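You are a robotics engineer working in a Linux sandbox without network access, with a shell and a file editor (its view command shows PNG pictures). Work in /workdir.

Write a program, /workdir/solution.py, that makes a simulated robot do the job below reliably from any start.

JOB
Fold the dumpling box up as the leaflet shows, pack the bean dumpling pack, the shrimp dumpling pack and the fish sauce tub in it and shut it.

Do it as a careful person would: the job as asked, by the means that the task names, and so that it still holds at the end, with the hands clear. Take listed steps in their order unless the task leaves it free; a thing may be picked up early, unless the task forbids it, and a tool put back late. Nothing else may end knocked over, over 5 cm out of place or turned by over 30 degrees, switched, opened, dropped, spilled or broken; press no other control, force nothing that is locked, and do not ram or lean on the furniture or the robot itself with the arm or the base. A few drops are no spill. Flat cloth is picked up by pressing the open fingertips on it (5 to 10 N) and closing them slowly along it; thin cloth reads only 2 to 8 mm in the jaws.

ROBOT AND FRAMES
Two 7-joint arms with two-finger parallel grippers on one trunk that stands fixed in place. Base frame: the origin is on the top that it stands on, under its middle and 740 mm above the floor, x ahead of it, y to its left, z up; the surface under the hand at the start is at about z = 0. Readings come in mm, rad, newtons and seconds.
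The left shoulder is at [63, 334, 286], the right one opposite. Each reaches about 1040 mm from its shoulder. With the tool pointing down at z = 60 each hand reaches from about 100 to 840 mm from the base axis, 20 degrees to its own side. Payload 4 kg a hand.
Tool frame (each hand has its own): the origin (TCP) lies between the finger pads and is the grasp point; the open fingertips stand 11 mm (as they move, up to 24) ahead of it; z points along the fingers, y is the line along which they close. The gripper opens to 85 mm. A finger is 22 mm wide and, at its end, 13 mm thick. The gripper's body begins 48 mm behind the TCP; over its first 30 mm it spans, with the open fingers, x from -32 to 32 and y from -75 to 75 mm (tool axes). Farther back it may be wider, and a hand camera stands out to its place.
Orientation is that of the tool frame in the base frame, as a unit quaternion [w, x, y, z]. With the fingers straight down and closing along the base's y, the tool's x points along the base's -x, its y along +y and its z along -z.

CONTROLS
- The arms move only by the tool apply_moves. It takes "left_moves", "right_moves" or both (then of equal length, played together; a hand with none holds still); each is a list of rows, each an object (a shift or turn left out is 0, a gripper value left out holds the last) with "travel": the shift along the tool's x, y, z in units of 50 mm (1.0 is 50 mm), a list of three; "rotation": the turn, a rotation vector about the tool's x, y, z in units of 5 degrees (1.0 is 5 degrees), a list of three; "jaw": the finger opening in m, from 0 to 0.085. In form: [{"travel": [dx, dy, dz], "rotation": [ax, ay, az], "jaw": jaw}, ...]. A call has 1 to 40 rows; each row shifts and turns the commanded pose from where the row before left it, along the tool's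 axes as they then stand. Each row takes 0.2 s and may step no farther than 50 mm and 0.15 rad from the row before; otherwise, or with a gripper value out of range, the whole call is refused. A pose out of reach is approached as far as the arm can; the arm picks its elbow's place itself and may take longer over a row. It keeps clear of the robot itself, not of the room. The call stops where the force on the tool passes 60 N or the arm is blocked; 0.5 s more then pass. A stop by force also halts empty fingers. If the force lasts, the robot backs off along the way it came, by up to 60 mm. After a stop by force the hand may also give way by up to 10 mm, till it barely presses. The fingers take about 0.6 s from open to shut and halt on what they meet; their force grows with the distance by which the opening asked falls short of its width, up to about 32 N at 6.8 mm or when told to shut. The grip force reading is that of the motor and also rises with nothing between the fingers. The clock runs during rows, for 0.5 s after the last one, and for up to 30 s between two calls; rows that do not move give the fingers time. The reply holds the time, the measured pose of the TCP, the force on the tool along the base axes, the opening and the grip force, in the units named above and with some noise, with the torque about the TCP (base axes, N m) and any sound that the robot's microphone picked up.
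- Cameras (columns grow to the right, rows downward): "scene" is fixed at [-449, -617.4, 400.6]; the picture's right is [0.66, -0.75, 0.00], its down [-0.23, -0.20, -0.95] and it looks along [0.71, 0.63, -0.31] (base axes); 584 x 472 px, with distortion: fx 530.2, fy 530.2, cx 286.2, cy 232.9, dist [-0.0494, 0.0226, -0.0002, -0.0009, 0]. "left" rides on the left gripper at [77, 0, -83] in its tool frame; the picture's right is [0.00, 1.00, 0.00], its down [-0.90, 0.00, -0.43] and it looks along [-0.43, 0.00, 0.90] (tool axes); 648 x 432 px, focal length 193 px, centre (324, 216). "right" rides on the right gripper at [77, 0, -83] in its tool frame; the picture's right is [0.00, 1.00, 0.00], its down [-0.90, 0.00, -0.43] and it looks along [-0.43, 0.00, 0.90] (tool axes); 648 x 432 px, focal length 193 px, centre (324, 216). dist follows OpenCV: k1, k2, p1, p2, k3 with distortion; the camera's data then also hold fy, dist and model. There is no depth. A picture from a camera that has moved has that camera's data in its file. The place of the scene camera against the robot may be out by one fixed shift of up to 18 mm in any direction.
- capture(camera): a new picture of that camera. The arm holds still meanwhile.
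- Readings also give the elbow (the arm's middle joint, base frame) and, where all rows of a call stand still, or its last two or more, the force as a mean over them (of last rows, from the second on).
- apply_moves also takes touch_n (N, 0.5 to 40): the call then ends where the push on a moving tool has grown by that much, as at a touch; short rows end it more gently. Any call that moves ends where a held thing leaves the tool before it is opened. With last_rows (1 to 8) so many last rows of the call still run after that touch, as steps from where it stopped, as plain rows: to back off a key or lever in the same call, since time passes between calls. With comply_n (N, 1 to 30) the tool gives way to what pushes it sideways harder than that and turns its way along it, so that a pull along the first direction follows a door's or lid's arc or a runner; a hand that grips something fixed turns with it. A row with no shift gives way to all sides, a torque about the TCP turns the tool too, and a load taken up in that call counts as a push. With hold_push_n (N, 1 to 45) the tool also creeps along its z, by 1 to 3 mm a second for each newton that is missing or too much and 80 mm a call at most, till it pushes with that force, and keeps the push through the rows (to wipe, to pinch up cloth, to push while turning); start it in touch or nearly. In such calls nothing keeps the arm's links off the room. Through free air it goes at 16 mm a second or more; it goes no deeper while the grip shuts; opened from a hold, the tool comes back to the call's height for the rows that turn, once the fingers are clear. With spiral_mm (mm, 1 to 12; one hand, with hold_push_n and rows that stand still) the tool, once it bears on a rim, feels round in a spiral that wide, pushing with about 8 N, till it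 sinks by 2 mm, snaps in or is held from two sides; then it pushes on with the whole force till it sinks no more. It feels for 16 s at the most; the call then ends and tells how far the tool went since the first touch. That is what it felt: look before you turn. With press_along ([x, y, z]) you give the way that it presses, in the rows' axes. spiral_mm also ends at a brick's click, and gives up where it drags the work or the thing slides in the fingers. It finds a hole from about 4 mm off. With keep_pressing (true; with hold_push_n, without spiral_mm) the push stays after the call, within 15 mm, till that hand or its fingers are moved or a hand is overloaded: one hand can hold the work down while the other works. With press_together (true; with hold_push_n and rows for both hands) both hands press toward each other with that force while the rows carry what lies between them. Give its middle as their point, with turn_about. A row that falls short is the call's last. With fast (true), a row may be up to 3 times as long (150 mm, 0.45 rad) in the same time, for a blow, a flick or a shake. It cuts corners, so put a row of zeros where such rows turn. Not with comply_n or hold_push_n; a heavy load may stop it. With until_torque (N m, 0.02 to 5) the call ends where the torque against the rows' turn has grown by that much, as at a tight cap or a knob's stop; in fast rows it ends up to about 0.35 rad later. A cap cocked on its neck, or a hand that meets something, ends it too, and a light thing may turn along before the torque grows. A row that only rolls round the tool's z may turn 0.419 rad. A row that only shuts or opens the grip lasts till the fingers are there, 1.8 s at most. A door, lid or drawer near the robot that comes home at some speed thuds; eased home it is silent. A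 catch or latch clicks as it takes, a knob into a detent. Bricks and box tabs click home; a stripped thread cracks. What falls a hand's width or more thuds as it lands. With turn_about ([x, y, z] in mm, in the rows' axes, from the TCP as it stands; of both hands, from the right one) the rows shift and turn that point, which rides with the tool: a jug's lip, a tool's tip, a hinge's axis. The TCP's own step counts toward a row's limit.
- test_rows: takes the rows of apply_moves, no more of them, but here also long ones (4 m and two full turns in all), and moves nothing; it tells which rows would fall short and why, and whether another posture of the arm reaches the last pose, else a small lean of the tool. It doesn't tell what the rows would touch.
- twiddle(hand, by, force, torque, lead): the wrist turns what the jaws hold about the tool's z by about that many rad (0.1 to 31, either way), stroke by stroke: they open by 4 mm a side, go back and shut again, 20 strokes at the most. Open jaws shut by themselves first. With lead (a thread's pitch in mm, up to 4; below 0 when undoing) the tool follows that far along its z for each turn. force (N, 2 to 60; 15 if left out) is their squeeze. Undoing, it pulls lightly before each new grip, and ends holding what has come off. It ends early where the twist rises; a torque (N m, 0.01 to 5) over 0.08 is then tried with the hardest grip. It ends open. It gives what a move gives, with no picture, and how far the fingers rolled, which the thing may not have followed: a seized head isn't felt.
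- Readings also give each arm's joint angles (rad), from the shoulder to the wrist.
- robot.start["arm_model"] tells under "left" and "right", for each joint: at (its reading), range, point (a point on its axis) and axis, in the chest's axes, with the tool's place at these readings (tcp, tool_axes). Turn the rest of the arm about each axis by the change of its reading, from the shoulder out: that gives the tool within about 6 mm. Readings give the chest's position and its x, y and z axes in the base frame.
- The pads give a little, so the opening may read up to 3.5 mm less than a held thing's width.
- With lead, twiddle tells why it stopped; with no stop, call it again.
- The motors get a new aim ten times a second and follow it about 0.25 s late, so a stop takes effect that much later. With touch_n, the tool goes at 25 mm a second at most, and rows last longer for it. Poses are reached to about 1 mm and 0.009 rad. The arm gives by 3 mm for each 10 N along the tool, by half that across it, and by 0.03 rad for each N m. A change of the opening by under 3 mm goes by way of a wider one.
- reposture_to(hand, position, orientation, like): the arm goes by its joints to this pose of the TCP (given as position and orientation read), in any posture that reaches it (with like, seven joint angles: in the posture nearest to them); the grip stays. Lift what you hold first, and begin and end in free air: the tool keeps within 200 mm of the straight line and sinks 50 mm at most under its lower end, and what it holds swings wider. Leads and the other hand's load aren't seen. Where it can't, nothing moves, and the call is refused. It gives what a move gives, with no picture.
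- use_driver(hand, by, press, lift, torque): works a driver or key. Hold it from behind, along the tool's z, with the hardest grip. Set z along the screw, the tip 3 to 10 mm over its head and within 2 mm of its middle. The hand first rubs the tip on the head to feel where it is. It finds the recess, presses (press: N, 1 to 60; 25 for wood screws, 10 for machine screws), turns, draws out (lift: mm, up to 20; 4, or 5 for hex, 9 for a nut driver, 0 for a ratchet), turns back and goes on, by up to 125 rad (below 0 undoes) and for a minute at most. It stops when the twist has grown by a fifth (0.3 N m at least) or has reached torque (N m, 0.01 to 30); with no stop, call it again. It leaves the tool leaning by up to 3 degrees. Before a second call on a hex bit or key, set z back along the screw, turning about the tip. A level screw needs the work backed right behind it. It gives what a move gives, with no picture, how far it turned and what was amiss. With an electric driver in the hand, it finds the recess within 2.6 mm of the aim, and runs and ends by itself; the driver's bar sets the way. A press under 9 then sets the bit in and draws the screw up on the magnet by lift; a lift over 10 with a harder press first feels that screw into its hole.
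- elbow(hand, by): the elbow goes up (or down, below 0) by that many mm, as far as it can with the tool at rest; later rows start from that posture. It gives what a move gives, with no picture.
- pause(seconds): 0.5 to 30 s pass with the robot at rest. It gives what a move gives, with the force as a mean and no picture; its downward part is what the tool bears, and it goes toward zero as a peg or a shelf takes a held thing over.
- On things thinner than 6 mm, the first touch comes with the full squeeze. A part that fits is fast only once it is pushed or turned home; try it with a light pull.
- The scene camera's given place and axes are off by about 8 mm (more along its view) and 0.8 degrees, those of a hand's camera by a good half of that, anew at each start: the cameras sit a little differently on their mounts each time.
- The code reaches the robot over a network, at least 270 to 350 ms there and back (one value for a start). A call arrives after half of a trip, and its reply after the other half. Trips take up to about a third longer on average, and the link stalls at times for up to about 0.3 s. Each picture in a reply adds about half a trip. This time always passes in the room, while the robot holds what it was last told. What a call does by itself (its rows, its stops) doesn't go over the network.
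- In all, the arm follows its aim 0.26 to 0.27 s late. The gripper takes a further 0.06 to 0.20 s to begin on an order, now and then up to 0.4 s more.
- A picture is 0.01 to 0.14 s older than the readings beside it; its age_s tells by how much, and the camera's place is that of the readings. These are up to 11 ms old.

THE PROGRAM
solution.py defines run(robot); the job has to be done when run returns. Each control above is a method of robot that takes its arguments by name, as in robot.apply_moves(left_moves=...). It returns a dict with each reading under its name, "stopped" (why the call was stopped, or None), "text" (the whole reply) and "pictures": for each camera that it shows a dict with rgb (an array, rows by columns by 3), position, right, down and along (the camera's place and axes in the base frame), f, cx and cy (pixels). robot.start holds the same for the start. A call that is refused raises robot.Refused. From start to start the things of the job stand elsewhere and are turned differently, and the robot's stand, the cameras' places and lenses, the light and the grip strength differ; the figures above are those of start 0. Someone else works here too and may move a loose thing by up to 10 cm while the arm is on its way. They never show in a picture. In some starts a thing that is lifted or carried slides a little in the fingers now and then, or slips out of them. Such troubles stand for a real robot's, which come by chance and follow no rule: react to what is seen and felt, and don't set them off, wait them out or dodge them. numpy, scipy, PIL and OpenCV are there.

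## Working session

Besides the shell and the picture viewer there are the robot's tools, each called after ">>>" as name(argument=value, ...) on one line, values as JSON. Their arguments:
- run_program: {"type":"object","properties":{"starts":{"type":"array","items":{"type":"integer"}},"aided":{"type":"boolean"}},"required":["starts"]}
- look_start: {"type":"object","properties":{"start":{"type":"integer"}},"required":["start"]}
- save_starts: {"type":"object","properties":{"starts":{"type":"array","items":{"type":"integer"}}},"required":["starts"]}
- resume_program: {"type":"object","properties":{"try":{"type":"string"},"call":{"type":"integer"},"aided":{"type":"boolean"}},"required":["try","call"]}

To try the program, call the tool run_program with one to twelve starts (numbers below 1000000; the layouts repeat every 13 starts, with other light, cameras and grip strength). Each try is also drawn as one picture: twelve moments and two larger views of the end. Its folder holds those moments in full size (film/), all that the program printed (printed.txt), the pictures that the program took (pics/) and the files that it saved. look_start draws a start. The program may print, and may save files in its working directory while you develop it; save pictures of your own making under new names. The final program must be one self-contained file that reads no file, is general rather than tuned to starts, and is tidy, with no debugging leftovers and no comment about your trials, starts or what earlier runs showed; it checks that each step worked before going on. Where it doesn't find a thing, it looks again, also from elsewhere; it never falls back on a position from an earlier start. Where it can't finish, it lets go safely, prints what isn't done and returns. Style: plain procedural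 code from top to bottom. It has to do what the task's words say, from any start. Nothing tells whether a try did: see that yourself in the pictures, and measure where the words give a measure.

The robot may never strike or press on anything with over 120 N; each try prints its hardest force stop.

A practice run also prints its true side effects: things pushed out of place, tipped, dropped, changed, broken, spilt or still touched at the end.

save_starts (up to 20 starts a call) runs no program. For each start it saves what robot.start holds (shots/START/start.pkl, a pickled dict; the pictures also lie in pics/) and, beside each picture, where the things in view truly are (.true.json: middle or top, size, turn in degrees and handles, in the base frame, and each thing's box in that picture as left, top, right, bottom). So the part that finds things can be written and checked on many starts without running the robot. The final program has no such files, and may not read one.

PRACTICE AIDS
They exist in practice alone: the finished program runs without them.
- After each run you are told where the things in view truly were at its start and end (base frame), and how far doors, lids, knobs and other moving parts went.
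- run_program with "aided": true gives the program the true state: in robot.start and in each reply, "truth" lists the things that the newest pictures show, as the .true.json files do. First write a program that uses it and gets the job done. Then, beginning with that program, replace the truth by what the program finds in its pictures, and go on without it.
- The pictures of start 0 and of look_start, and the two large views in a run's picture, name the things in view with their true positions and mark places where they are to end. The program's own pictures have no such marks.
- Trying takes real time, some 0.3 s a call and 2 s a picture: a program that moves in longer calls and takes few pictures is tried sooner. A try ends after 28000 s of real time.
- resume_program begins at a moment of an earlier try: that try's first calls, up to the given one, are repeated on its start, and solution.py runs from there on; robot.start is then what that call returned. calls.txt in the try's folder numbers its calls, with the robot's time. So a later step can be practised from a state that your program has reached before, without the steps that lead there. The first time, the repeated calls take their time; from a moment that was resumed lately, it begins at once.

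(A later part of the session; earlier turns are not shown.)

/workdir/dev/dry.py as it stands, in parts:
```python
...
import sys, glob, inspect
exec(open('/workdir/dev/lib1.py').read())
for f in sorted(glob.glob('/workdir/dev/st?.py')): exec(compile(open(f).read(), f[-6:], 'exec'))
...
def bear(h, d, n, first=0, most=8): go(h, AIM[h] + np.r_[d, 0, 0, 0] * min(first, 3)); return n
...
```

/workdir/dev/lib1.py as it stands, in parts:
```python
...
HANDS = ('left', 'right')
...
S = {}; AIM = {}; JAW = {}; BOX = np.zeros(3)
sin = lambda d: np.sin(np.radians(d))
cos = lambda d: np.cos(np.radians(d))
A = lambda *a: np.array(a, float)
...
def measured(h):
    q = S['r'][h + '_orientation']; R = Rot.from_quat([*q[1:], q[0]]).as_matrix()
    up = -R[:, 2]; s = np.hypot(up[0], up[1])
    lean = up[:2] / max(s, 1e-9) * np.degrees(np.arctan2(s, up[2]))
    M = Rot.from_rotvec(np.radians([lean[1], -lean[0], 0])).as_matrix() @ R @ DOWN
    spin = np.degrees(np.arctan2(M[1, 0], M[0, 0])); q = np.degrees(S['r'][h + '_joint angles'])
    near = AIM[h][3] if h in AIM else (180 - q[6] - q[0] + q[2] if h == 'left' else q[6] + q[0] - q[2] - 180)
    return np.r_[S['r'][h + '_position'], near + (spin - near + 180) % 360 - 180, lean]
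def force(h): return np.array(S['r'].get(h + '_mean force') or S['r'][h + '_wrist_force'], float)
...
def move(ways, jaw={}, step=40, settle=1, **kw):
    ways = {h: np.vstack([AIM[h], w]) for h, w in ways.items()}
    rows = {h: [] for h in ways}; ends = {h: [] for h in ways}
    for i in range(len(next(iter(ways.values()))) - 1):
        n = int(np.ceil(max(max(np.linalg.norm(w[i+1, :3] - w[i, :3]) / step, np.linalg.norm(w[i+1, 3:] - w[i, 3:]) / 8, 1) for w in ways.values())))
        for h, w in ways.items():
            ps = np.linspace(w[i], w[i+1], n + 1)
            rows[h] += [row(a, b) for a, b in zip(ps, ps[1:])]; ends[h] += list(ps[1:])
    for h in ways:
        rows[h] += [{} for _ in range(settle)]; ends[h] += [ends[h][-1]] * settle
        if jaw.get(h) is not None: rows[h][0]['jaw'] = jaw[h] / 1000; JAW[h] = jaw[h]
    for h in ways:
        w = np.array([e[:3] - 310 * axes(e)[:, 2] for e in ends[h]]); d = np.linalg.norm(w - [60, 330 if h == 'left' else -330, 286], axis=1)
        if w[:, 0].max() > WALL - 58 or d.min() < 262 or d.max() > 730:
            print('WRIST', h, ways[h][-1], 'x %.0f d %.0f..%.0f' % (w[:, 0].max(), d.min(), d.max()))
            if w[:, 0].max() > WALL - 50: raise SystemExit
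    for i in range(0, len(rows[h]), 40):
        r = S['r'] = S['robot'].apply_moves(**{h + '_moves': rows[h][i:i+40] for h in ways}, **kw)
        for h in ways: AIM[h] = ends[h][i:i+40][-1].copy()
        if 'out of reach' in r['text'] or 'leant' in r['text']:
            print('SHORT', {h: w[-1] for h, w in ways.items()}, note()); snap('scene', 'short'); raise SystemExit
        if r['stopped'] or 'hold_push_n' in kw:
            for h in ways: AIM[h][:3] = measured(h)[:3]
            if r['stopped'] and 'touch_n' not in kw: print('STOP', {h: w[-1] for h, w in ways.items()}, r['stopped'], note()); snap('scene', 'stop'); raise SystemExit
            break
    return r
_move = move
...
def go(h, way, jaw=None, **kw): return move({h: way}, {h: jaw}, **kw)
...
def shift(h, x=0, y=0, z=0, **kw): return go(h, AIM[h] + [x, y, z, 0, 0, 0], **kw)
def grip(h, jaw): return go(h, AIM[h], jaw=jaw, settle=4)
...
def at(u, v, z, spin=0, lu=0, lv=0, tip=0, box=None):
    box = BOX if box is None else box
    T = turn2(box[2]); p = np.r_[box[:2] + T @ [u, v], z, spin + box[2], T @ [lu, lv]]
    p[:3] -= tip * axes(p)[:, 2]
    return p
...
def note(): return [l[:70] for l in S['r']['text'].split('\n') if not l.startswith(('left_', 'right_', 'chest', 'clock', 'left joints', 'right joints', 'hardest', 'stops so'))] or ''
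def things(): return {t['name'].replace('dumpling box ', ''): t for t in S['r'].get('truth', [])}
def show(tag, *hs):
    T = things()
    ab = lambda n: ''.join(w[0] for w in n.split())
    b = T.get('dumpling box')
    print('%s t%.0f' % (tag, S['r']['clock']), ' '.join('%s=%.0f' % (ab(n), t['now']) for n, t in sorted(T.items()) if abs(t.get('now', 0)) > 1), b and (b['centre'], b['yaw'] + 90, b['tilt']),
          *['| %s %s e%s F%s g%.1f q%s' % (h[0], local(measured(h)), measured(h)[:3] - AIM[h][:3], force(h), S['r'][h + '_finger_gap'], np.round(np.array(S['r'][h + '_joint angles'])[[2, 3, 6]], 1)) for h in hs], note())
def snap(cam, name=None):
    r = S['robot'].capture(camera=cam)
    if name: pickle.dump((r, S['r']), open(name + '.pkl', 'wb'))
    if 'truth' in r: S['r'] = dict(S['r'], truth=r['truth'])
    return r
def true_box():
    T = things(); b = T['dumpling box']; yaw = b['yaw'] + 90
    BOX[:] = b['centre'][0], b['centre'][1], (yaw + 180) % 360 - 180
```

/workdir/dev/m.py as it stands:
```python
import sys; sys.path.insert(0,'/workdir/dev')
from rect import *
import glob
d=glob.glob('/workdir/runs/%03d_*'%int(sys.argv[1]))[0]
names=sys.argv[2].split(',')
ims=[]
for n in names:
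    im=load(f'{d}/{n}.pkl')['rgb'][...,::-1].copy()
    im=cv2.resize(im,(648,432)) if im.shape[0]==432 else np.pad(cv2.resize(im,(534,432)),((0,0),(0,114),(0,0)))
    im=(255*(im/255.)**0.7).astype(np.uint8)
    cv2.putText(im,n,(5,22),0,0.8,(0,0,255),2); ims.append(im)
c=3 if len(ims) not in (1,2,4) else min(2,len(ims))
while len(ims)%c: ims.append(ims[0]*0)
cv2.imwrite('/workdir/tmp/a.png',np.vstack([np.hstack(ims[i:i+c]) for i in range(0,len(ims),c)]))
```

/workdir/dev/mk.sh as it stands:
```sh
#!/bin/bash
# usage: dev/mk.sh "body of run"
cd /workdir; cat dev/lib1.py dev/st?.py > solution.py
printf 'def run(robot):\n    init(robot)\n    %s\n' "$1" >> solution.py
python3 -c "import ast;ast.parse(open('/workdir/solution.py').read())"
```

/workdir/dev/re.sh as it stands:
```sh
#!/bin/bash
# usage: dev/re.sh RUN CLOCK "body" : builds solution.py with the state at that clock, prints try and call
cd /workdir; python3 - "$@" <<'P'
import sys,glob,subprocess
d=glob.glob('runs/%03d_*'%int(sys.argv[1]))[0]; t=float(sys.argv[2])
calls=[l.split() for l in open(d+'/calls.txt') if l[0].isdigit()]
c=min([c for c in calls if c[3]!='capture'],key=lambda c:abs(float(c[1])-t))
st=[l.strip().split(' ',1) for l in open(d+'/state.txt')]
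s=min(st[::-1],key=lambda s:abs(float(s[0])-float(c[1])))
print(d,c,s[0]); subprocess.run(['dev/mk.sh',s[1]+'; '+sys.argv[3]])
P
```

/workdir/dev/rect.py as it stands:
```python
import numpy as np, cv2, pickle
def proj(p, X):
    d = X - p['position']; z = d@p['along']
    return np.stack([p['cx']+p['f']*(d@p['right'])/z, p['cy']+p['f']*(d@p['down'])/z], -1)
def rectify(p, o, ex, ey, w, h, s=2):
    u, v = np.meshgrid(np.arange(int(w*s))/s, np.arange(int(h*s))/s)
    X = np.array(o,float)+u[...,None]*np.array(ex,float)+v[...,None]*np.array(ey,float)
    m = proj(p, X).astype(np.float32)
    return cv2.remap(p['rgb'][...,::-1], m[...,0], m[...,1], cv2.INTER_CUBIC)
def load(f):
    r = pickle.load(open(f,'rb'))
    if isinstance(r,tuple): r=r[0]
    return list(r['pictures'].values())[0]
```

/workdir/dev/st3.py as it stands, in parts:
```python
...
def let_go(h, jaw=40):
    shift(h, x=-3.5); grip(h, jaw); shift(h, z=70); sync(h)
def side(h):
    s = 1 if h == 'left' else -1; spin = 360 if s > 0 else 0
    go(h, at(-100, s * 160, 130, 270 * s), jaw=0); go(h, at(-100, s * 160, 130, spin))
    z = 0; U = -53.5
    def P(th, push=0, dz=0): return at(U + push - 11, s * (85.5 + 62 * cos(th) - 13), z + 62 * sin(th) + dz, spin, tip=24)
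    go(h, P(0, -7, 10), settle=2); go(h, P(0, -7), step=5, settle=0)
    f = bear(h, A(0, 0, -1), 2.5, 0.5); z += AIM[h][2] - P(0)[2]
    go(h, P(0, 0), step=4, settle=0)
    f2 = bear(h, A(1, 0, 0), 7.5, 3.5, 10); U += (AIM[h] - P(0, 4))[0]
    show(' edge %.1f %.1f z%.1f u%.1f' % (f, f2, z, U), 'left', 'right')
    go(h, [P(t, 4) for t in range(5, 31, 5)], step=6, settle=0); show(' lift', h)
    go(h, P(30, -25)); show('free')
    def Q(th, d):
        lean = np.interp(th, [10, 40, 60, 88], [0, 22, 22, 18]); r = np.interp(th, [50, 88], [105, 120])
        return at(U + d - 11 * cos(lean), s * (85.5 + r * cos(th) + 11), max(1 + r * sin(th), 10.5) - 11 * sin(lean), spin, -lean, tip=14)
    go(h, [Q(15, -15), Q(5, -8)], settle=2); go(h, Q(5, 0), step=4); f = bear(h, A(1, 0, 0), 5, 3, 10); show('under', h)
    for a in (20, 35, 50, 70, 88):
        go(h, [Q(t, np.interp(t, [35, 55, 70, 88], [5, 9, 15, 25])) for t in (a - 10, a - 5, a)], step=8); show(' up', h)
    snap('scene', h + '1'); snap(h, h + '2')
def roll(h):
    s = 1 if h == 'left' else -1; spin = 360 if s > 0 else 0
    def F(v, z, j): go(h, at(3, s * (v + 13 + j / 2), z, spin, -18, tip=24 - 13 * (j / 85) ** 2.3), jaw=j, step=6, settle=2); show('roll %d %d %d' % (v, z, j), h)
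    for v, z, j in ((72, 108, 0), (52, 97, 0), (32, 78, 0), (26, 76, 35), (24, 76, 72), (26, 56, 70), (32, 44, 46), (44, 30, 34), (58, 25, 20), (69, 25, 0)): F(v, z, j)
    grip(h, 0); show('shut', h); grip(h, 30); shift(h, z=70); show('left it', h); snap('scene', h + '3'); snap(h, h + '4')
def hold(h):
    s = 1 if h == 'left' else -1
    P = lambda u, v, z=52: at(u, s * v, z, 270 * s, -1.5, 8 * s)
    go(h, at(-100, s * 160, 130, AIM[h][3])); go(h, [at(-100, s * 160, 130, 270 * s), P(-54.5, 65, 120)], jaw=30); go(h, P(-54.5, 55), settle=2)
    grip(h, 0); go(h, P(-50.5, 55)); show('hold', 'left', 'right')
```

View /workdir/tmp/a.png

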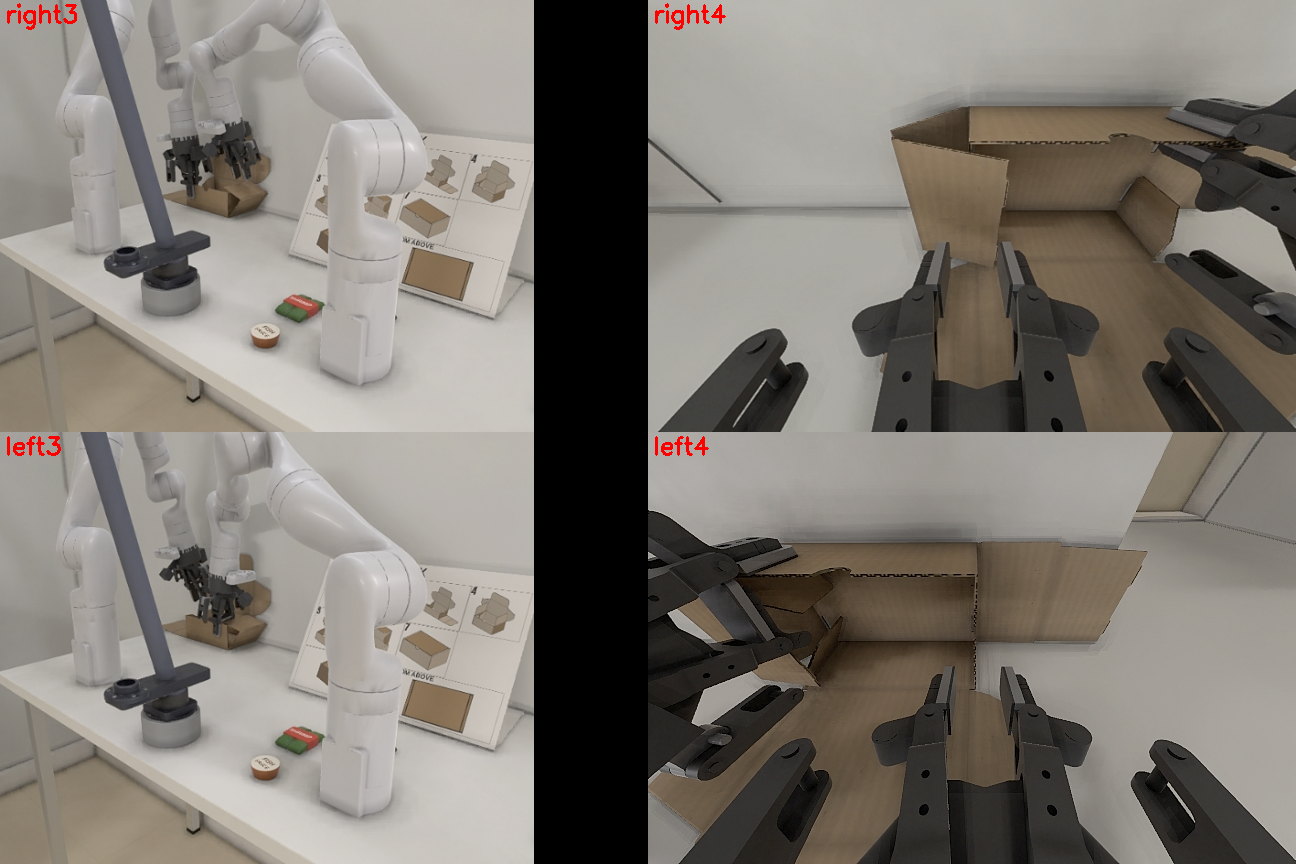

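```bash
cd /workdir && grep -ci "click\|sound\|heard" runs/028*/printed.txt; cat > dev/st9.py <<'E'
def exp():
    h = 'right'; s = -1; spin = 0
    def F(v, z, j, **k):
        go(h, at(3, s * (v + j / 2), z, spin, -18, tip=24 - 13 * (j / 85) ** 2.3), jaw=j, step=3, settle=3, **k)
        T = things(); print('pad %.0f z%d j%d' % (v, z, j), *['%.0f' % T[n]['now'] for n in ('right outer wall', 'right wall top', 'right inner wall') if n in T], 'g%.1f' % S['r'][h + '_finger_gap'], force(h), note())
    for a in ((66, 15, 22), (72, 15, 16), (76, 15, 12), (79, 15, 8), (66, 15, 22), (80, 15, 0), (80, 11, 0), (66, 15, 22), (72, 45, 16), (76, 45, 12), (79, 45, 8), (80, 45, 0), (80, 41, 0), (80, 38, 0), (66, 45, 22)): F(*a)
    snap('right', 'a')
E
dev/re.sh 28 342 "snap('right'); exp()"
```

```text
0
runs/028_start0 ['159', '341.9', 's', 'apply_moves'] 341.9
```

>>> resume_program(try="runs/028_start0", call=159, aided=true)

```text
start 0: the program ran to its end; ended at 351 s after 6 calls; force stops 0; side effects: order box front is still touched; order box left front ear is still touched; order box right inner is still touched; picture: runs/029_start0/film.png
truly, at the start (base frame, mm): dumpling box middle [168.0, 161.0, 1.0], turned -90.0 degrees; bean dumpling pack middle [183.0, -280.0, 9.0], turned 75.0 degrees; dumpling box inside top [172.0, 161.0, 2.0], turned -90.0 degrees; shrimp dumpling pack middle [122.0, -185.0, 9.0], turned 179.0 degrees; fish sauce tub middle [15.0, -201.0, 9.0], turned -102.0 degrees; dumpling box right lid wing middle [342.0, 58.0, 1.0], turned to 0.0 degrees (shut 90.0, open 0.0); leaflet middle [394.0, -228.0, 133.0], turned -89.0 degrees; dumpling box right back ear middle [254.0, 54.0, 1.0], turned to 0.0 degrees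 (shut 90.0, open 0.0); dumpling box lid middle [341.0, 161.0, 1.0], turned to -0.0 degrees (shut 90.0, open 0.0); dumpling box tuck flap middle [425.0, 162.0, 1.0], turned to -0.0 degrees (shut 90.0, open 0.0); dumpling box back wall middle [255.0, 161.0, 1.0], turned to -0.0 degrees (shut 90.0, open 0.0); dumpling box right outer wall middle [168.0, 41.0, 1.0], turned to -0.0 degrees (shut 90.0, open 0.0); dumpling box right wall top middle [168.0, 4.0, 1.0], turned to 0.0 degrees (shut 90.0, open 0.0); dumpling box right inner wall middle [168.0, -31.0, 1.0], turned to 0.0 degrees (shut 90.0, open 0.0); dumpling box left lid wing middle [342.0, 264.0, 1.0], turned to 0.0 degrees (shut 90.0, open 0.0); dumpling box left back ear middle [253.0, 268.0, 1.0], turned to 0.0 degrees (shut 90.0, open 0.0)
truly, at the end (base frame, mm): dumpling box middle [445.0, 344.0, 1.0], turned -90.0 degrees; dumpling box inside top [449.0, 344.0, 2.0], turned -90.0 degrees; shrimp dumpling pack middle [122.0, -185.0, 9.0], turned 179.0 degrees; fish sauce tub middle [15.0, -201.0, 9.0], turned -102.0 degrees; dumpling box right inner wall middle [444.0, 263.0, 36.0], turned to 98.2 degrees (shut 90.0, open 0.0); dumpling box right outer wall middle [444.0, 258.0, 35.0], turned to 89.7 degrees (shut 90.0, open 0.0); dumpling box left front ear middle [395.0, 404.0, 33.0], turned to 172.1 degrees (shut 90.0, open 0.0); dumpling box right front ear middle [414.0, 260.0, 33.0], turned to 89.5 degrees (shut 90.0, open 0.0); dumpling box right back ear middle [474.0, 260.0, 34.0], turned to 89.5 degrees (shut 90.0, open 0.0); dumpling box right wall top middle [444.0, 260.0, 70.0], turned to 81.1 degrees (shut 90.0, open 0.0); dumpling box front wall middle [391.0, 344.0, 35.0], turned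 to 89.8 degrees (shut 90.0, open 0.0); dumpling box left back ear middle [475.0, 426.0, 34.0], turned to 92.3 degrees (shut 90.0, open 0.0); dumpling box left outer wall middle [445.0, 464.0, 1.0], turned to 0.0 degrees (shut 90.0, open 0.0); dumpling box back wall middle [498.0, 344.0, 35.0], turned to 89.7 degrees (shut 90.0, open 0.0); dumpling box right lid wing middle [497.0, 240.0, 122.0], turned to 0.1 degrees (shut 90.0, open 0.0); dumpling box left wall top middle [446.0, 500.0, 1.0], turned to 0.0 degrees (shut 90.0, open 0.0)
truly, parts that move: dumpling box right lid wing turns from 90 (shut) to 0 (open) degrees: 0 at the start, 0 to 0.2 on the way, 0.1 at the end; dumpling box right back ear turns from 90 (shut) to 0 (open) degrees: 0 at the start, 0 to 99.2 on the way, 89.5 at the end; dumpling box lid turns from 90 (shut) to 0 (open) degrees: -0 at the start, -0 to 0.9 on the way, 0.8 at the end; dumpling box tuck flap turns from 90 (shut) to 0 (open) degrees: -0 at the start, -0 to -0 on the way, -0 at the end; dumpling box back wall turns from 90 (shut) to 0 (open) degrees: -0 at the start, -0 to 90 on the way, 89.7 at the end; dumpling box right outer wall turns from 90 (shut) to 0 (open) degrees: -0 at the start, -0 to 90.5 on the way, 89.7 at the end; dumpling box right wall top turns from 90 (shut) to 0 (open) degrees: 0 at the start, 0 to 97.8 on the way, 81.1 at the end; dumpling box right inner wall turns from 90 (shut) to 0 (open) degrees: 0 at the start, 0 to 98.3 on the way, 98.2 at the end
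pad 66 z15 j22 89 98 68 g22.0 [0.2 1.9 1.3] 
pad 72 z15 j16 89 82 89 g15.3 [-0.3  2.6  0.4] 
pad 76 z15 j12 90 77 98 g11.4 [0.5 2.6 1.4] 
STOP {'right': array([440.6, 261. ,  37.8,   0. , -18. ,   0. ])} stopped in row 4 (right hand): the held thing left the tool; the commanded pose is now the measured one ['stopped in row 4 (right hand): the held thing left the tool; the comma']
```

```bash
cd /workdir && python3 - <<'E'
s=open('dev/lib1.py').read()
s=s.replace("""            for h in ways: AIM[h][:3] = measured(h)[:3]
""","""            for h in ways: AIM[h] = measured(h)
            if 'held thing' in str(r['stopped']):
                print('LEFT', r['stopped'][:40]); n = i + int(r['stopped'].split('row ')[1].split()[0])
                return _move({h: ends[h][min(n, len(ends[h]) - 1):] for h in ways}, {h: JAW[h] for h in ways}, step, 0, **kw)
""")
open('dev/lib1.py','w').write(s)
E
dev/re.sh 28 342 "snap('right'); exp()"
```

```text
runs/028_start0 ['159', '341.9', 's', 'apply_moves'] 341.9
```

>>> resume_program(try="runs/028_start0", call=159, aided=true)

```text
start 0: the program ran to its end; ended at 374 s after 18 calls; force stops 0; side effects: order box front is still touched; order box left front ear is still touched; picture: runs/030_start0/film.png
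truly, at the start (base frame, mm): dumpling box middle [168.0, 161.0, 1.0], turned -90.0 degrees; bean dumpling pack middle [183.0, -280.0, 9.0], turned 75.0 degrees; dumpling box inside top [172.0, 161.0, 2.0], turned -90.0 degrees; shrimp dumpling pack middle [122.0, -185.0, 9.0], turned 179.0 degrees; fish sauce tub middle [15.0, -201.0, 9.0], turned -102.0 degrees; dumpling box right lid wing middle [342.0, 58.0, 1.0], turned to 0.0 degrees (shut 90.0, open 0.0); leaflet middle [394.0, -228.0, 133.0], turned -89.0 degrees; dumpling box right back ear middle [254.0, 54.0, 1.0], turned to 0.0 degrees (shut 90.0, open 0.0); dumpling box lid middle [341.0, 161.0, 1.0], turned to -0.0 degrees (shut 90.0, open 0.0); dumpling box tuck flap middle [425.0, 162.0, 1.0], turned to -0.0 degrees (shut 90.0, open 0.0); dumpling box back wall middle [255.0, 161.0, 1.0], turned to -0.0 degrees (shut 90.0, open 0.0); dumpling box right outer wall middle [168.0, 41.0, 1.0], turned to -0.0 degrees (shut 90.0, open 0.0); dumpling box right wall top middle [168.0, 4.0, 1.0], turned to 0.0 degrees (shut 90.0, open 0.0); dumpling box right inner wall middle [168.0, -31.0, 1.0], turned to 0.0 degrees (shut 90.0, open 0.0); dumpling box left lid wing middle [342.0, 264.0, 1.0], turned to 0.0 degrees (shut 90.0, open 0.0); dumpling box left back ear middle [253.0, 268.0, 1.0], turned to 0.0 degrees (shut 90.0, open 0.0)
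truly, at the end (base frame, mm): dumpling box middle [444.0, 343.0, 3.0], turned -90.0 degrees; dumpling box inside top [448.0, 343.0, 4.0], turned -90.0 degrees; shrimp dumpling pack middle [122.0, -185.0, 9.0], turned 179.0 degrees; fish sauce tub middle [15.0, -201.0, 9.0], turned -102.0 degrees; dumpling box right wall top middle [442.0, 260.0, 71.0], turned to 85.4 degrees (shut 90.0, open 0.0); dumpling box left front ear middle [395.0, 404.0, 33.0], turned to 172.1 degrees (shut 90.0, open 0.0); dumpling box right inner wall middle [443.0, 263.0, 38.0], turned to 94.0 degrees (shut 90.0, open 0.0); dumpling box right outer wall middle [443.0, 257.0, 37.0], turned to 89.6 degrees (shut 90.0, open 0.0); dumpling box right front ear middle [414.0, 260.0, 34.0], turned to 90.0 degrees (shut 90.0, open 0.0); dumpling box front wall middle [391.0, 344.0, 35.0], turned to 91.1 degrees (shut 90.0, open 0.0); dumpling box right lid wing middle [497.0, 240.0, 126.0], turned to 0.1 degrees (shut 90.0, open 0.0); dumpling box left back ear middle [475.0, 426.0, 36.0], turned to 92.2 degrees (shut 90.0, open 0.0); dumpling box left outer wall middle [445.0, 463.0, 2.0], turned to 0.5 degrees (shut 90.0, open 0.0); dumpling box back wall middle [498.0, 343.0, 38.0], turned to 88.2 degrees (shut 90.0, open 0.0); dumpling box lid middle [498.0, 343.0, 124.0], turned to 0.7 degrees (shut 90.0, open 0.0); dumpling box left wall top middle [446.0, 500.0, 3.0], turned to 0.0 degrees (shut 90.0, open 0.0)
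truly, parts that move: dumpling box right lid wing turns from 90 (shut) to 0 (open) degrees: 0 at the start, 0 to 0.2 on the way, 0.1 at the end; dumpling box right back ear turns from 90 (shut) to 0 (open) degrees: 0 at the start, 0 to 0 on the way, 0 at the end; dumpling box lid turns from 90 (shut) to 0 (open) degrees: -0 at the start, -0 to 0.8 on the way, 0.7 at the end; dumpling box tuck flap turns from 90 (shut) to 0 (open) degrees: -0 at the start, -0 to -0 on the way, -0 at the end; dumpling box back wall turns from 90 (shut) to 0 (open) degrees: -0 at the start, -0 to 90 on the way, 88.2 at the end; dumpling box right outer wall turns from 90 (shut) to 0 (open) degrees: -0 at the start, -0 to 90.3 on the way, 89.6 at the end; dumpling box right wall top turns from 90 (shut) to 0 (open) degrees: 0 at the start, 0 to 97.6 on the way, 85.4 at the end; dumpling box right inner wall turns from 90 (shut) to 0 (open) degrees: 0 at the start, 0 to 99.1 on the way, 94 at the end
pad 66 z15 j22 89 98 68 g22.4 [0.1 2.4 1.7] 
pad 72 z15 j16 89 84 87 g15.7 [0.3 2.8 0.7] 
pad 76 z15 j12 90 76 99 g11.0 [0.3 2.8 1.7] 
LEFT stopped in row 4 (right hand): the held 
pad 79 z15 j8 90 82 97 g6.7 [ 0.5 -0.3  0. ] 
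pad 66 z15 j22 90 83 97 g22.0 [0.1 0.1 0.1] 
pad 80 z15 j0 90 83 97 g6.5 [ 0.  -3.  -0.1] 
pad 80 z11 j0 90 83 97 g6.5 [-0.3 -3.6  3.2] 
pad 66 z15 j22 90 84 96 g22.4 [-0.1  0.1  0. ] 
pad 72 z45 j16 90 84 96 g16.3 [-0.1 -0.   0.1] 
pad 76 z45 j12 90 84 96 g12.2 [0.1 0.  0.1] 
pad 79 z45 j8 90 84 96 g8.5 [ 0.1  0.1 -0.1] 
pad 80 z45 j0 90 85 95 g6.7 [ 0.3 -3.1  0. ] 
pad 80 z41 j0 90 85 95 g6.5 [ 0.1 -2.7  0.9] 
pad 80 z38 j0 90 85 95 g6.9 [-0.2 -3.1  5.4] 
pad 66 z45 j22 90 85 94 g22.4 [-0.2  0.1  0.1]
```

```bash
cd /workdir && cat > dev/st9.py <<'E'
def exp():
    h = 'right'; s = -1; spin = 0
    def F(v, z, j, **k):
        r = go(h, at(3, s * (v + j / 2), z, spin, -18, tip=24 - 13 * (j / 85) ** 2.3), jaw=j, step=3, settle=3, **k)
        T = things(); print('pad %.0f z%d j%d' % (v, z, j), *['%.0f' % T[n]['now'] for n in ('right outer wall', 'right wall top', 'right inner wall') if n in T], 'g%.1f' % S['r'][h + '_finger_gap'], force(h), note())
    for a in ((66, 15, 22), (74, 15, 15), (77, 15, 15), (79, 15, 15), (81, 15, 15), (70, 15, 22)): F(*a)
    print(S['r'].keys())
    grip(h, 30); shift(h, z=70); show('left it', h); snap('right', 'a'); hold('right'); let_go('left'); snap('left'); true_box(); show('x')
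E
sed -i "s/print('LEFT', r\['stopped'\]\[:40\])/print('LEFT', note())/" dev/lib1.py
dev/re.sh 28 342 "snap('right'); exp()"
```

```text
runs/028_start0 ['159', '341.9', 's', 'apply_moves'] 341.9
```

>>> resume_program(try="runs/028_start0", call=159, aided=true)

```text
start 0: the program ran to its end; ended at 381 s after 20 calls; force stops 0; side effects: order box front is still touched; order box right inner is still touched; picture: runs/031_start0/film.png
truly, at the start (base frame, mm): dumpling box middle [168.0, 161.0, 1.0], turned -90.0 degrees; bean dumpling pack middle [183.0, -280.0, 9.0], turned 75.0 degrees; dumpling box inside top [172.0, 161.0, 2.0], turned -90.0 degrees; shrimp dumpling pack middle [122.0, -185.0, 9.0], turned 179.0 degrees; fish sauce tub middle [15.0, -201.0, 9.0], turned -102.0 degrees; dumpling box right lid wing middle [342.0, 58.0, 1.0], turned to 0.0 degrees (shut 90.0, open 0.0); leaflet middle [394.0, -228.0, 133.0], turned -89.0 degrees; dumpling box right back ear middle [254.0, 54.0, 1.0], turned to 0.0 degrees (shut 90.0, open 0.0); dumpling box lid middle [341.0, 161.0, 1.0], turned to -0.0 degrees (shut 90.0, open 0.0); dumpling box tuck flap middle [425.0, 162.0, 1.0], turned to -0.0 degrees (shut 90.0, open 0.0); dumpling box back wall middle [255.0, 161.0, 1.0], turned to -0.0 degrees (shut 90.0, open 0.0); dumpling box right outer wall middle [168.0, 41.0, 1.0], turned to -0.0 degrees (shut 90.0, open 0.0); dumpling box right wall top middle [168.0, 4.0, 1.0], turned to 0.0 degrees (shut 90.0, open 0.0); dumpling box right inner wall middle [168.0, -31.0, 1.0], turned to 0.0 degrees (shut 90.0, open 0.0); dumpling box left lid wing middle [342.0, 264.0, 1.0], turned to 0.0 degrees (shut 90.0, open 0.0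); dumpling box left back ear middle [253.0, 268.0, 1.0], turned to 0.0 degrees (shut 90.0, open 0.0)
truly, at the end (base frame, mm): dumpling box middle [446.0, 344.0, 2.0], turned -90.0 degrees; dumpling box inside top [450.0, 344.0, 3.0], turned -90.0 degrees; shrimp dumpling pack middle [122.0, -185.0, 9.0], turned 179.0 degrees; fish sauce tub middle [15.0, -201.0, 9.0], turned -102.0 degrees; dumpling box front wall middle [392.0, 344.0, 35.0], turned to 90.1 degrees (shut 90.0, open 0.0); dumpling box right inner wall middle [445.0, 277.0, 41.0], turned to 82.8 degrees (shut 90.0, open 0.0); dumpling box right wall top middle [445.0, 259.0, 70.0], turned to 71.5 degrees (shut 90.0, open 0.0); dumpling box right outer wall middle [445.0, 258.0, 36.0], turned to 88.6 degrees (shut 90.0, open 0.0); dumpling box left front ear middle [415.0, 422.0, 34.0], turned to 103.5 degrees (shut 90.0, open 0.0); dumpling box left lid wing middle [498.0, 447.0, 123.0], turned to 0.6 degrees (shut 90.0, open 0.0); dumpling box back wall middle [499.0, 344.0, 36.0], turned to 89.5 degrees (shut 90.0, open 0.0); dumpling box lid middle [498.0, 344.0, 123.0], turned to 0.7 degrees (shut 90.0, open 0.0); dumpling box left back ear middle [475.0, 427.0, 34.0], turned to 92.2 degrees (shut 90.0, open 0.0); dumpling box right lid wing middle [498.0, 241.0, 123.0], turned to 0.1 degrees (shut 90.0, open 0.0); dumpling box tuck flap middle [497.0, 344.0, 206.0], turned to 1.1 degrees (shut 90.0, open 0.0); dumpling box left outer wall middle [445.0, 464.0, 2.0], turned to 0.1 degrees (shut 90.0, open 0.0)
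truly, parts that move: dumpling box right lid wing turns from 90 (shut) to 0 (open) degrees: 0 at the start, 0 to 0.2 on the way, 0.1 at the end; dumpling box right back ear turns from 90 (shut) to 0 (open) degrees: 0 at the start, 0 to 0 on the way, 0 at the end; dumpling box lid turns from 90 (shut) to 0 (open) degrees: -0 at the start, -0 to 0.8 on the way, 0.7 at the end; dumpling box tuck flap turns from 90 (shut) to 0 (open) degrees: -0 at the start, -0 to 1.1 on the way, 1.1 at the end; dumpling box back wall turns from 90 (shut) to 0 (open) degrees: -0 at the start, -0 to 90 on the way, 89.5 at the end; dumpling box right outer wall turns from 90 (shut) to 0 (open) degrees: -0 at the start, -0 to 89.6 on the way, 88.6 at the end; dumpling box right wall top turns from 90 (shut) to 0 (open) degrees: 0 at the start, 0 to 97.8 on the way, 71.5 at the end; dumpling box right inner wall turns from 90 (shut) to 0 (open) degrees: 0 at the start, 0 to 100.9 on the way, 82.8 at the end
pad 66 z15 j22 90 98 68 g22.2 [-0.4  1.6  1. ] 
LEFT ['stopped in row 5 (right hand): the held thing left the tool; the comma']
pad 74 z15 j15 89 80 93 g14.9 [ 0.8  1.2 -0.3] 
pad 77 z15 j15 89 80 93 g15.8 [0.7 3.4 0. ] 
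pad 79 z15 j15 90 78 96 g15.8 [0.2 4.  0.1] 
pad 81 z15 j15 90 76 100 g15.8 [-0.   3.9 -0.2] 
pad 70 z15 j22 90 75 101 g22.4 [ 0.1 -0.  -0.2] 
dict_keys(['stopped', 'text', 'clock', 'left_position', 'left_orientation', 'left_wrist_force', 'left_mean force', 'left_wrist_torque', 'left_finger_gap', 'left_grasp_force', 'left_joint angles', 'left_elbow', 'right_position', 'right_orientation', 'right_wrist_force', 'right_mean force', 'right_wrist_torque', 'right_finger_gap', 'right_grasp_force', 'right_joint angles', 'right_elbow', "right joints allow a turn about the tool's z of", 'chest position', 'chest axes', 'truth', 'pictures'])
left it t359 bw=89 fw=90 lbe=92 lfe=172 rfe=90 riw=101 row=90 rwt=75 ([444.0, 343.0, 1.0], -1.0, 0) | r [ -4.  -80.  106.7] e[ 0.2  1.  -0.6] F[ 1.  -0.4 -0.3] g30.6 q[-0.5  0.9  1.7] 
hold t375 bw=90 fw=90 lbe=92 lfe=172 rfe=90 riw=82 row=89 rwt=72 ([446.0, 344.0, 2.0], 0.0, 1) | l [-51.1  57.8  53. ] e[-1.6 -0.2  1. ] F[-0.6  1.3  0.2] g7.7 q[ 0.   2.2 -0.9] | r [-53.5 -51.8  51.2] e[-3.   3.2 -0.8] F[-6.7 -0.7  0.2] g2.2 q[ 0.3  0.9 -2.4] 
x t380 bw=90 fw=90 lbe=92 lfe=104 riw=83 row=89 rwt=72 tf=1 ([446.0, 344.0, 2.0], 0.0, 1)
```

```bash
cd /workdir && cat > dev/st9.py <<'E'
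def exp():
    h = 'right'; s = -1; spin = 0
    def F(v, z, j, **k):
        r = go(h, at(3, s * (v + j / 2), z, spin, -18, tip=24 - 13 * (j / 85) ** 2.3), jaw=j, step=3, settle=3, **k)
        T = things(); print('pad %.0f z%d j%d' % (v, z, j), *['%.0f' % T[n]['now'] for n in ('right outer wall', 'right wall top', 'right inner wall') if n in T], 'g%.1f' % S['r'][h + '_finger_gap'], S['r'][h + '_grasp_force'], force(h), note())
    for a in ((66, 22, 22), (80, 22, 5), (80, 17, 5), (80, 12, 5), (80, 8, 5), (71, 12, 22)): F(*a)
    grip(h, 30); shift(h, z=70); show('left it', h); snap('right', 'a'); hold('right'); let_go('left'); snap('left'); true_box(); show('x')
E
dev/re.sh 28 342 "snap('right'); exp()"
```

```text
runs/028_start0 ['159', '341.9', 's', 'apply_moves'] 341.9
```

>>> resume_program(try="runs/028_start0", call=159, aided=true)

```text
start 0: the program ran to its end; ended at 379 s after 19 calls; force stops 0; side effects: order box front is still touched; picture: runs/032_start0/film.png
truly, at the start (base frame, mm): dumpling box middle [168.0, 161.0, 1.0], turned -90.0 degrees; bean dumpling pack middle [183.0, -280.0, 9.0], turned 75.0 degrees; dumpling box inside top [172.0, 161.0, 2.0], turned -90.0 degrees; shrimp dumpling pack middle [122.0, -185.0, 9.0], turned 179.0 degrees; fish sauce tub middle [15.0, -201.0, 9.0], turned -102.0 degrees; dumpling box right lid wing middle [342.0, 58.0, 1.0], turned to 0.0 degrees (shut 90.0, open 0.0); leaflet middle [394.0, -228.0, 133.0], turned -89.0 degrees; dumpling box right back ear middle [254.0, 54.0, 1.0], turned to 0.0 degrees (shut 90.0, open 0.0); dumpling box lid middle [341.0, 161.0, 1.0], turned to -0.0 degrees (shut 90.0, open 0.0); dumpling box tuck flap middle [425.0, 162.0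, 1.0], turned to -0.0 degrees (shut 90.0, open 0.0); dumpling box back wall middle [255.0, 161.0, 1.0], turned to -0.0 degrees (shut 90.0, open 0.0); dumpling box right outer wall middle [168.0, 41.0, 1.0], turned to -0.0 degrees (shut 90.0, open 0.0); dumpling box right wall top middle [168.0, 4.0, 1.0], turned to 0.0 degrees (shut 90.0, open 0.0); dumpling box right inner wall middle [168.0, -31.0, 1.0], turned to 0.0 degrees (shut 90.0, open 0.0); dumpling box left lid wing middle [342.0, 264.0, 1.0], turned to 0.0 degrees (shut 90.0, open 0.0); dumpling box left back ear middle [253.0, 268.0, 1.0], turned to 0.0 degrees (shut 90.0, open 0.0)
truly, at the end (base frame, mm): dumpling box middle [446.0, 345.0, 1.0], turned -90.0 degrees; dumpling box inside top [450.0, 345.0, 2.0], turned -90.0 degrees; shrimp dumpling pack middle [122.0, -185.0, 9.0], turned 179.0 degrees; fish sauce tub middle [15.0, -201.0, 9.0], turned -102.0 degrees; dumpling box front wall middle [392.0, 345.0, 35.0], turned to 89.5 degrees (shut 90.0, open 0.0); dumpling box right inner wall middle [445.0, 264.0, 36.0], turned to 92.9 degrees (shut 90.0, open 0.0); dumpling box right wall top middle [445.0, 261.0, 69.0], turned to 86.5 degrees (shut 90.0, open 0.0); dumpling box right outer wall middle [445.0, 259.0, 35.0], turned to 89.6 degrees (shut 90.0, open 0.0); dumpling box left front ear middle [415.0, 423.0, 34.0], turned to 103.5 degrees (shut 90.0, open 0.0); dumpling box left lid wing middle [498.0, 448.0, 122.0], turned to 0.3 degrees (shut 90.0, open 0.0); dumpling box back wall middle [499.0, 345.0, 35.0], turned to 89.9 degrees (shut 90.0, open 0.0); dumpling box lid middle [498.0, 345.0, 122.0], turned to 0.7 degrees (shut 90.0, open 0.0); dumpling box left back ear middle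 [475.0, 428.0, 34.0], turned to 92.2 degrees (shut 90.0, open 0.0); dumpling box right lid wing middle [498.0, 242.0, 122.0], turned to 0.1 degrees (shut 90.0, open 0.0); dumpling box tuck flap middle [497.0, 345.0, 205.0], turned to 1.1 degrees (shut 90.0, open 0.0); dumpling box left outer wall middle [446.0, 465.0, 1.0], turned to 0.0 degrees (shut 90.0, open 0.0)
truly, parts that move: dumpling box right lid wing turns from 90 (shut) to 0 (open) degrees: 0 at the start, 0 to 0.2 on the way, 0.1 at the end; dumpling box right back ear turns from 90 (shut) to 0 (open) degrees: 0 at the start, 0 to 0 on the way, 0 at the end; dumpling box lid turns from 90 (shut) to 0 (open) degrees: -0 at the start, -0 to 0.8 on the way, 0.7 at the end; dumpling box tuck flap turns from 90 (shut) to 0 (open) degrees: -0 at the start, -0 to 1.1 on the way, 1.1 at the end; dumpling box back wall turns from 90 (shut) to 0 (open) degrees: -0 at the start, -0 to 90 on the way, 89.9 at the end; dumpling box right outer wall turns from 90 (shut) to 0 (open) degrees: -0 at the start, -0 to 89.8 on the way, 89.6 at the end; dumpling box right wall top turns from 90 (shut) to 0 (open) degrees: 0 at the start, 0 to 96.6 on the way, 86.5 at the end; dumpling box right inner wall turns from 90 (shut) to 0 (open) degrees: 0 at the start, 0 to 106.5 on the way, 92.9 at the end
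pad 66 z22 j22 90 97 69 g22.0 0.6 [-0.3  0.8  0.2] 
pad 80 z22 j5 90 74 106 g6.1 3.8 [ 0.4 -0.1  0.1] 
pad 80 z17 j5 90 82 98 g6.1 4.1 [-0.4  0.1  4.5] 
pad 80 z12 j5 90 86 95 g6.1 4.1 [-0.2 -1.   4.4] 
pad 80 z8 j5 90 87 94 g6.1 3.9 [-0.4 -2.4  4.9] 
pad 71 z12 j22 90 86 93 g22.2 0.0 [0.  0.3 0.1] 
left it t358 bw=90 fw=90 lbe=92 lfe=172 rfe=90 riw=93 row=90 rwt=86 ([445.0, 345.0, 1.0], 0.0, 0) | r [ -1.9 -82.9 104.7] e[ 2.3 -0.9  0.4] F[0.4 0.5 0.9] g30.3 q[-0.5  0.9  1.7] 
hold t374 bw=90 fw=90 lbe=92 lfe=172 rfe=90 riw=93 row=90 rwt=86 ([446.0, 345.0, 1.0], 0.0, 0) | l [-51.   59.   53.1] e[-1.5  1.   1.1] F[-3.6  0.   2. ] g7.7 q[ 0.   2.2 -0.9] | r [-53.3 -54.2  51.1] e[-2.8  0.8 -0.9] F[-4.1 -1.5  0.7] g2.2 q[ 0.3  0.9 -2.4] 
x t379 bw=90 fw=90 lbe=92 lfe=104 rfe=90 riw=93 row=90 rwt=86 tf=1 ([446.0, 345.0, 1.0], 0.0, 0)
```

```bash
cd /workdir
rm dev/st9.py; python3 - <<'E'
s=open('dev/st3.py').read()
i=s.index("def side"); j=s.index("def hold")
s=s[:i]+'''def side(h):
    s = 1 if h == 'left' else -1; spin = 360 if s > 0 else 0; other = HANDS[s > 0]
    go(h, at(-100, s * 160, 130, 270 * s), jaw=0); go(h, at(-100, s * 160, 130, spin))
    U = -53.5
    def Q(th, d, dz=0):
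        lean = np.interp(th, [5, 35, 60, 88], [0, 22, 22, 18]); r = np.interp(th, [50, 88], [100, 120]); out = np.interp(th, [5, 35, 65, 88], [0, 9, 9, 0])
        return at(U + d - 11 * cos(lean), s * (85.5 + r * cos(th) + 11), 5 + dz + r * sin(th) - 11 * sin(lean), spin, -lean, s * out, tip=19)
    shift(other, z=4)
    go(h, Q(0, -8, 10), settle=2); go(h, Q(0, -8), step=5, settle=0)
    f = bear(h, A(0, 0, -1), 2, 0.5, 3); z = AIM[h][2] - Q(0, 0)[2]
    go(h, Q(0, 0, z), step=4, settle=0)
    f2 = bear(h, A(1, 0, 0), 5.5, 3.5, 10); U += (measured(h) - Q(0, 0))[0]
    show(' edge %.1f %.1f z%.1f u%.1f' % (f, f2, z, U), 'left', 'right')
    go(h, [Q(t, np.interp(t, [0, 35, 55, 70, 88], [4, 6, 9, 15, 25]), z * max(0, 1 - t / 40)) for t in range(8, 89, 8)], step=20); show(' up', h)
    shift(other, z=-4)
def roll(h):
    s = 1 if h == 'left' else -1; spin = 360 if s > 0 else 0
    def F(v, z, j): return at(3, s * (v + j / 2), z, spin, -18, tip=24 - 13 * (j / 85) ** 2.3)
    go(h, [F(85, 108, 0), F(65, 97, 0), F(45, 78, 0)], step=10); show('over', h)
    for v, z, j in ((39, 76, 35), (37, 76, 72), (39, 56, 70), (45, 44, 46), (57, 30, 34), (68, 26, 20), (80, 26, 4)): go(h, F(v, z, j), jaw=j, step=6, settle=2)
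    show('squeezed', h); go(h, F(80, 8, 4), step=4); show('slid', h)
    grip(h, 30); shift(h, z=90); show('left it', h); snap(h, h + '4')
'''+s[j:]
open('dev/st3.py','w').write(s)
E
python3 dev/dry.py "BOX[:]=446,345,0; JAW.update(left=0); AIM['left']=at(-53.5,57,57,270,0,8); AIM['right']=at(-60,-100,140,-270,-15); side('right'); roll('right'); hold('right'); let_go('left'); side('left'); roll('left')"
dev/re.sh 26 283 "snap('right'); true_box(); side('right'); roll('right'); hold('right'); let_go('left'); snap('left'); true_box(); side('left'); roll('left'); let_go('right'); snap('right','a'); snap('scene','b'); show('free')"
```

```text
runs/026_start0 ['129', '282.9', 's', 'apply_moves'] 282.9Traceback (most recent call last):
  File "/workdir/dev/dry.py", line 55, in <module>
    exec(sys.argv[1])
    ~~~~^^^^^^^^^^^^^
  File "<string>", line 1, in <module>
  File "st3.py", line 21, in side
    return np.min(D)
    
  File "<string>", line 15, in measured
KeyError: 'r'
```

>>> resume_program(try="runs/026_start0", call=129, aided=true)

```text
start 0: the program ran to its end; ended at 311 s after 15 calls; force stops 0; side effects: order box front is still touched; order box left front ear is still touched; order box right inner is still touched; picture: runs/033_start0/film.png
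truly, at the start (base frame, mm): dumpling box middle [168.0, 161.0, 1.0], turned -90.0 degrees; bean dumpling pack middle [183.0, -280.0, 9.0], turned 75.0 degrees; dumpling box inside top [172.0, 161.0, 2.0], turned -90.0 degrees; shrimp dumpling pack middle [122.0, -185.0, 9.0], turned 179.0 degrees; fish sauce tub middle [15.0, -201.0, 9.0], turned -102.0 degrees; dumpling box right lid wing middle [342.0, 58.0, 1.0], turned to 0.0 degrees (shut 90.0, open 0.0); leaflet middle [394.0, -228.0, 133.0], turned -89.0 degrees; dumpling box right back ear middle [254.0, 54.0, 1.0], turned to 0.0 degrees (shut 90.0, open 0.0); dumpling box lid middle [341.0, 161.0, 1.0], turned to -0.0 degrees (shut 90.0, open 0.0); dumpling box tuck flap middle [425.0, 162.0, 1.0], turned to -0.0 degrees (shut 90.0, open 0.0); dumpling box back wall middle [255.0, 161.0, 1.0], turned to -0.0 degrees (shut 90.0, open 0.0); dumpling box right outer wall middle [168.0, 41.0, 1.0], turned to -0.0 degrees (shut 90.0, open 0.0); dumpling box right wall top middle [168.0, 4.0, 1.0], turned to 0.0 degrees (shut 90.0, open 0.0); dumpling box right inner wall middle [168.0, -31.0, 1.0], turned to 0.0 degrees (shut 90.0, open 0.0); dumpling box left lid wing middle [342.0, 264.0, 1.0], turned to 0.0 degrees (shut 90.0, open 0.0); dumpling box left back ear middle [253.0, 268.0, 1.0], turned to 0.0 degrees (shut 90.0, open 0.0)
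truly, at the end (base frame, mm): dumpling box middle [446.0, 351.0, 8.0], turned -90.0 degrees; dumpling box inside top [450.0, 351.0, 9.0], turned -90.0 degrees; shrimp dumpling pack middle [122.0, -185.0, 9.0], turned 179.0 degrees; fish sauce tub middle [15.0, -201.0, 9.0], turned -102.0 degrees; dumpling box left front ear middle [395.0, 413.0, 36.0], turned to 172.1 degrees (shut 90.0, open 0.0); dumpling box front wall middle [392.0, 354.0, 42.0], turned to 89.3 degrees (shut 90.0, open 0.0); dumpling box right inner wall middle [446.0, 222.0, 104.0], turned to 8.5 degrees (shut 90.0, open 0.0); dumpling box right wall top middle [446.0, 220.0, 68.0], turned to 37.1 degrees (shut 90.0, open 0.0); dumpling box left back ear middle [475.0, 436.0, 33.0], turned to 92.2 degrees (shut 90.0, open 0.0); dumpling box left outer wall middle [446.0, 471.0, 1.0], turned to 4.6 degrees (shut 90.0, open 0.0); dumpling box right front ear middle [415.0, 276.0, 47.0], turned to 103.4 degrees (shut 90.0, open 0.0); dumpling box right outer wall middle [446.0, 243.0, 40.0], turned to 43.5 degrees (shut 90.0, open 0.0); dumpling box back wall middle [499.0, 354.0, 42.0], turned to 90.2 degrees (shut 90.0, open 0.0); dumpling box right lid wing middle [498.0, 258.0, 137.0], turned to 1.2 degrees (shut 90.0, open 0.0); dumpling box left wall top middle [446.0, 507.0, 1.0], turned to 0.0 degrees (shut 90.0, open 0.0); dumpling box right back ear middle [475.0, 270.0, 47.0], turned to 90.0 degrees (shut 90.0, open 0.0)
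truly, parts that move: dumpling box right lid wing turns from 90 (shut) to 0 (open) degrees: 0 at the start, 0 to 2.3 on the way, 1.2 at the end; dumpling box right back ear turns from 90 (shut) to 0 (open) degrees: 0 at the start, 0 to 90 on the way, 90 at the end; dumpling box lid turns from 90 (shut) to 0 (open) degrees: -0 at the start, -0 to 0.9 on the way, 0.9 at the end; dumpling box tuck flap turns from 90 (shut) to 0 (open) degrees: -0 at the start, -0 to -0 on the way, -0 at the end; dumpling box back wall turns from 90 (shut) to 0 (open) degrees: -0 at the start, -0 to 92 on the way, 90.2 at the end; dumpling box right outer wall turns from 90 (shut) to 0 (open) degrees: -0 at the start, -0.1 to 43.6 on the way, 43.5 at the end; dumpling box right wall top turns from 90 (shut) to 0 (open) degrees: 0 at the start, 0 to 45.7 on the way, 37.1 at the end; dumpling box right inner wall turns from 90 (shut) to 0 (open) degrees: 0 at the start, -0.9 to 8.5 on the way, 8.5 at the end
 edge 2.7 4.4 z0.5 u-49.2 t304 bw=91 fw=89 lbe=92 lfe=172 rfe=104 ([446.0, 344.0, 3.0], 0.0, 1) | l [-50.9  57.7  55.7] e[-1.4 -0.3 -0.3] F[-2.5  0.2 -0.5] g7.6 q[ 0.   2.2 -0.9] | r [ -60.2 -196.1   23.8] e[-1.5  0.4 -0.7] F[-4.4 -1.2  5.3] g0.0 q[-0.7  1.3  1.7] 
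 up t307 bw=92 fw=88 lbe=92 lfe=172 low=5 rfe=103 row=43 rwt=45 ([445.0, 351.0, 10.0], 0.0, 5) | r [ -60.9 -123.7  129.7] e[-20.4 -23.   -9.9] F[-27.1 -26.2   0.3] g0.0 q[-0.6  1.   1.6] 
STOP {'right': array([440.6, 299. , 100.8,   0. , -18. ,   0. ])} stopped in row 7 (right hand): the arm was blocked; the commanded pose is now the measured one ['stopped in row 7 (right hand): the arm was blocked; the commanded pose']
```

```bash
cd /workdir && cut -c1-230 runs/033_*/printed.txt | head -5; python3 dev/m.py 33 right4,left4,a,b
```

```text
 edge 2.7 4.4 z0.5 u-49.2 t304 bw=91 fw=89 lbe=92 lfe=172 rfe=104 ([446.0, 344.0, 3.0], 0.0, 1) | l [-50.9  57.7  55.7] e[-1.4 -0.3 -0.3] F[-2.5  0.2 -0.5] g7.6 q[ 0.   2.2 -0.9] | r [ -60.2 -196.1   23.8] e[-1.5  0.4 -0.7] F[-4.4
 up t307 bw=92 fw=88 lbe=92 lfe=172 low=5 rfe=103 row=43 rwt=45 ([445.0, 351.0, 10.0], 0.0, 5) | r [ -60.9 -123.7  129.7] e[-20.4 -23.   -9.9] F[-27.1 -26.2   0.3] g0.0 q[-0.6  1.   1.6] 
STOP {'right': array([440.6, 299. , 100.8,   0. , -18. ,   0. ])} stopped in row 7 (right hand): the arm was blocked; the commanded pose is now the measured one ['stopped in row 7 (right hand): the arm was blocked; the commanded pTraceback (most recent call last):
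  File "/workdir/dev/m.py", line 8, in <module>
    im=load(f'{d}/{n}.pkl')['rgb'][...,::-1].copy()
       ~~~~^^^^^^^^^^^^^^^^
  File "/workdir/dev/rect.py", line 11, in load
    r = pickle.load(open(f,'rb'))
                    ~~~~^^^^^^^^
FileNotFoundError: [Errno 2] No such file or directory: '/workdir/runs/033_start0/right4.pkl'
```

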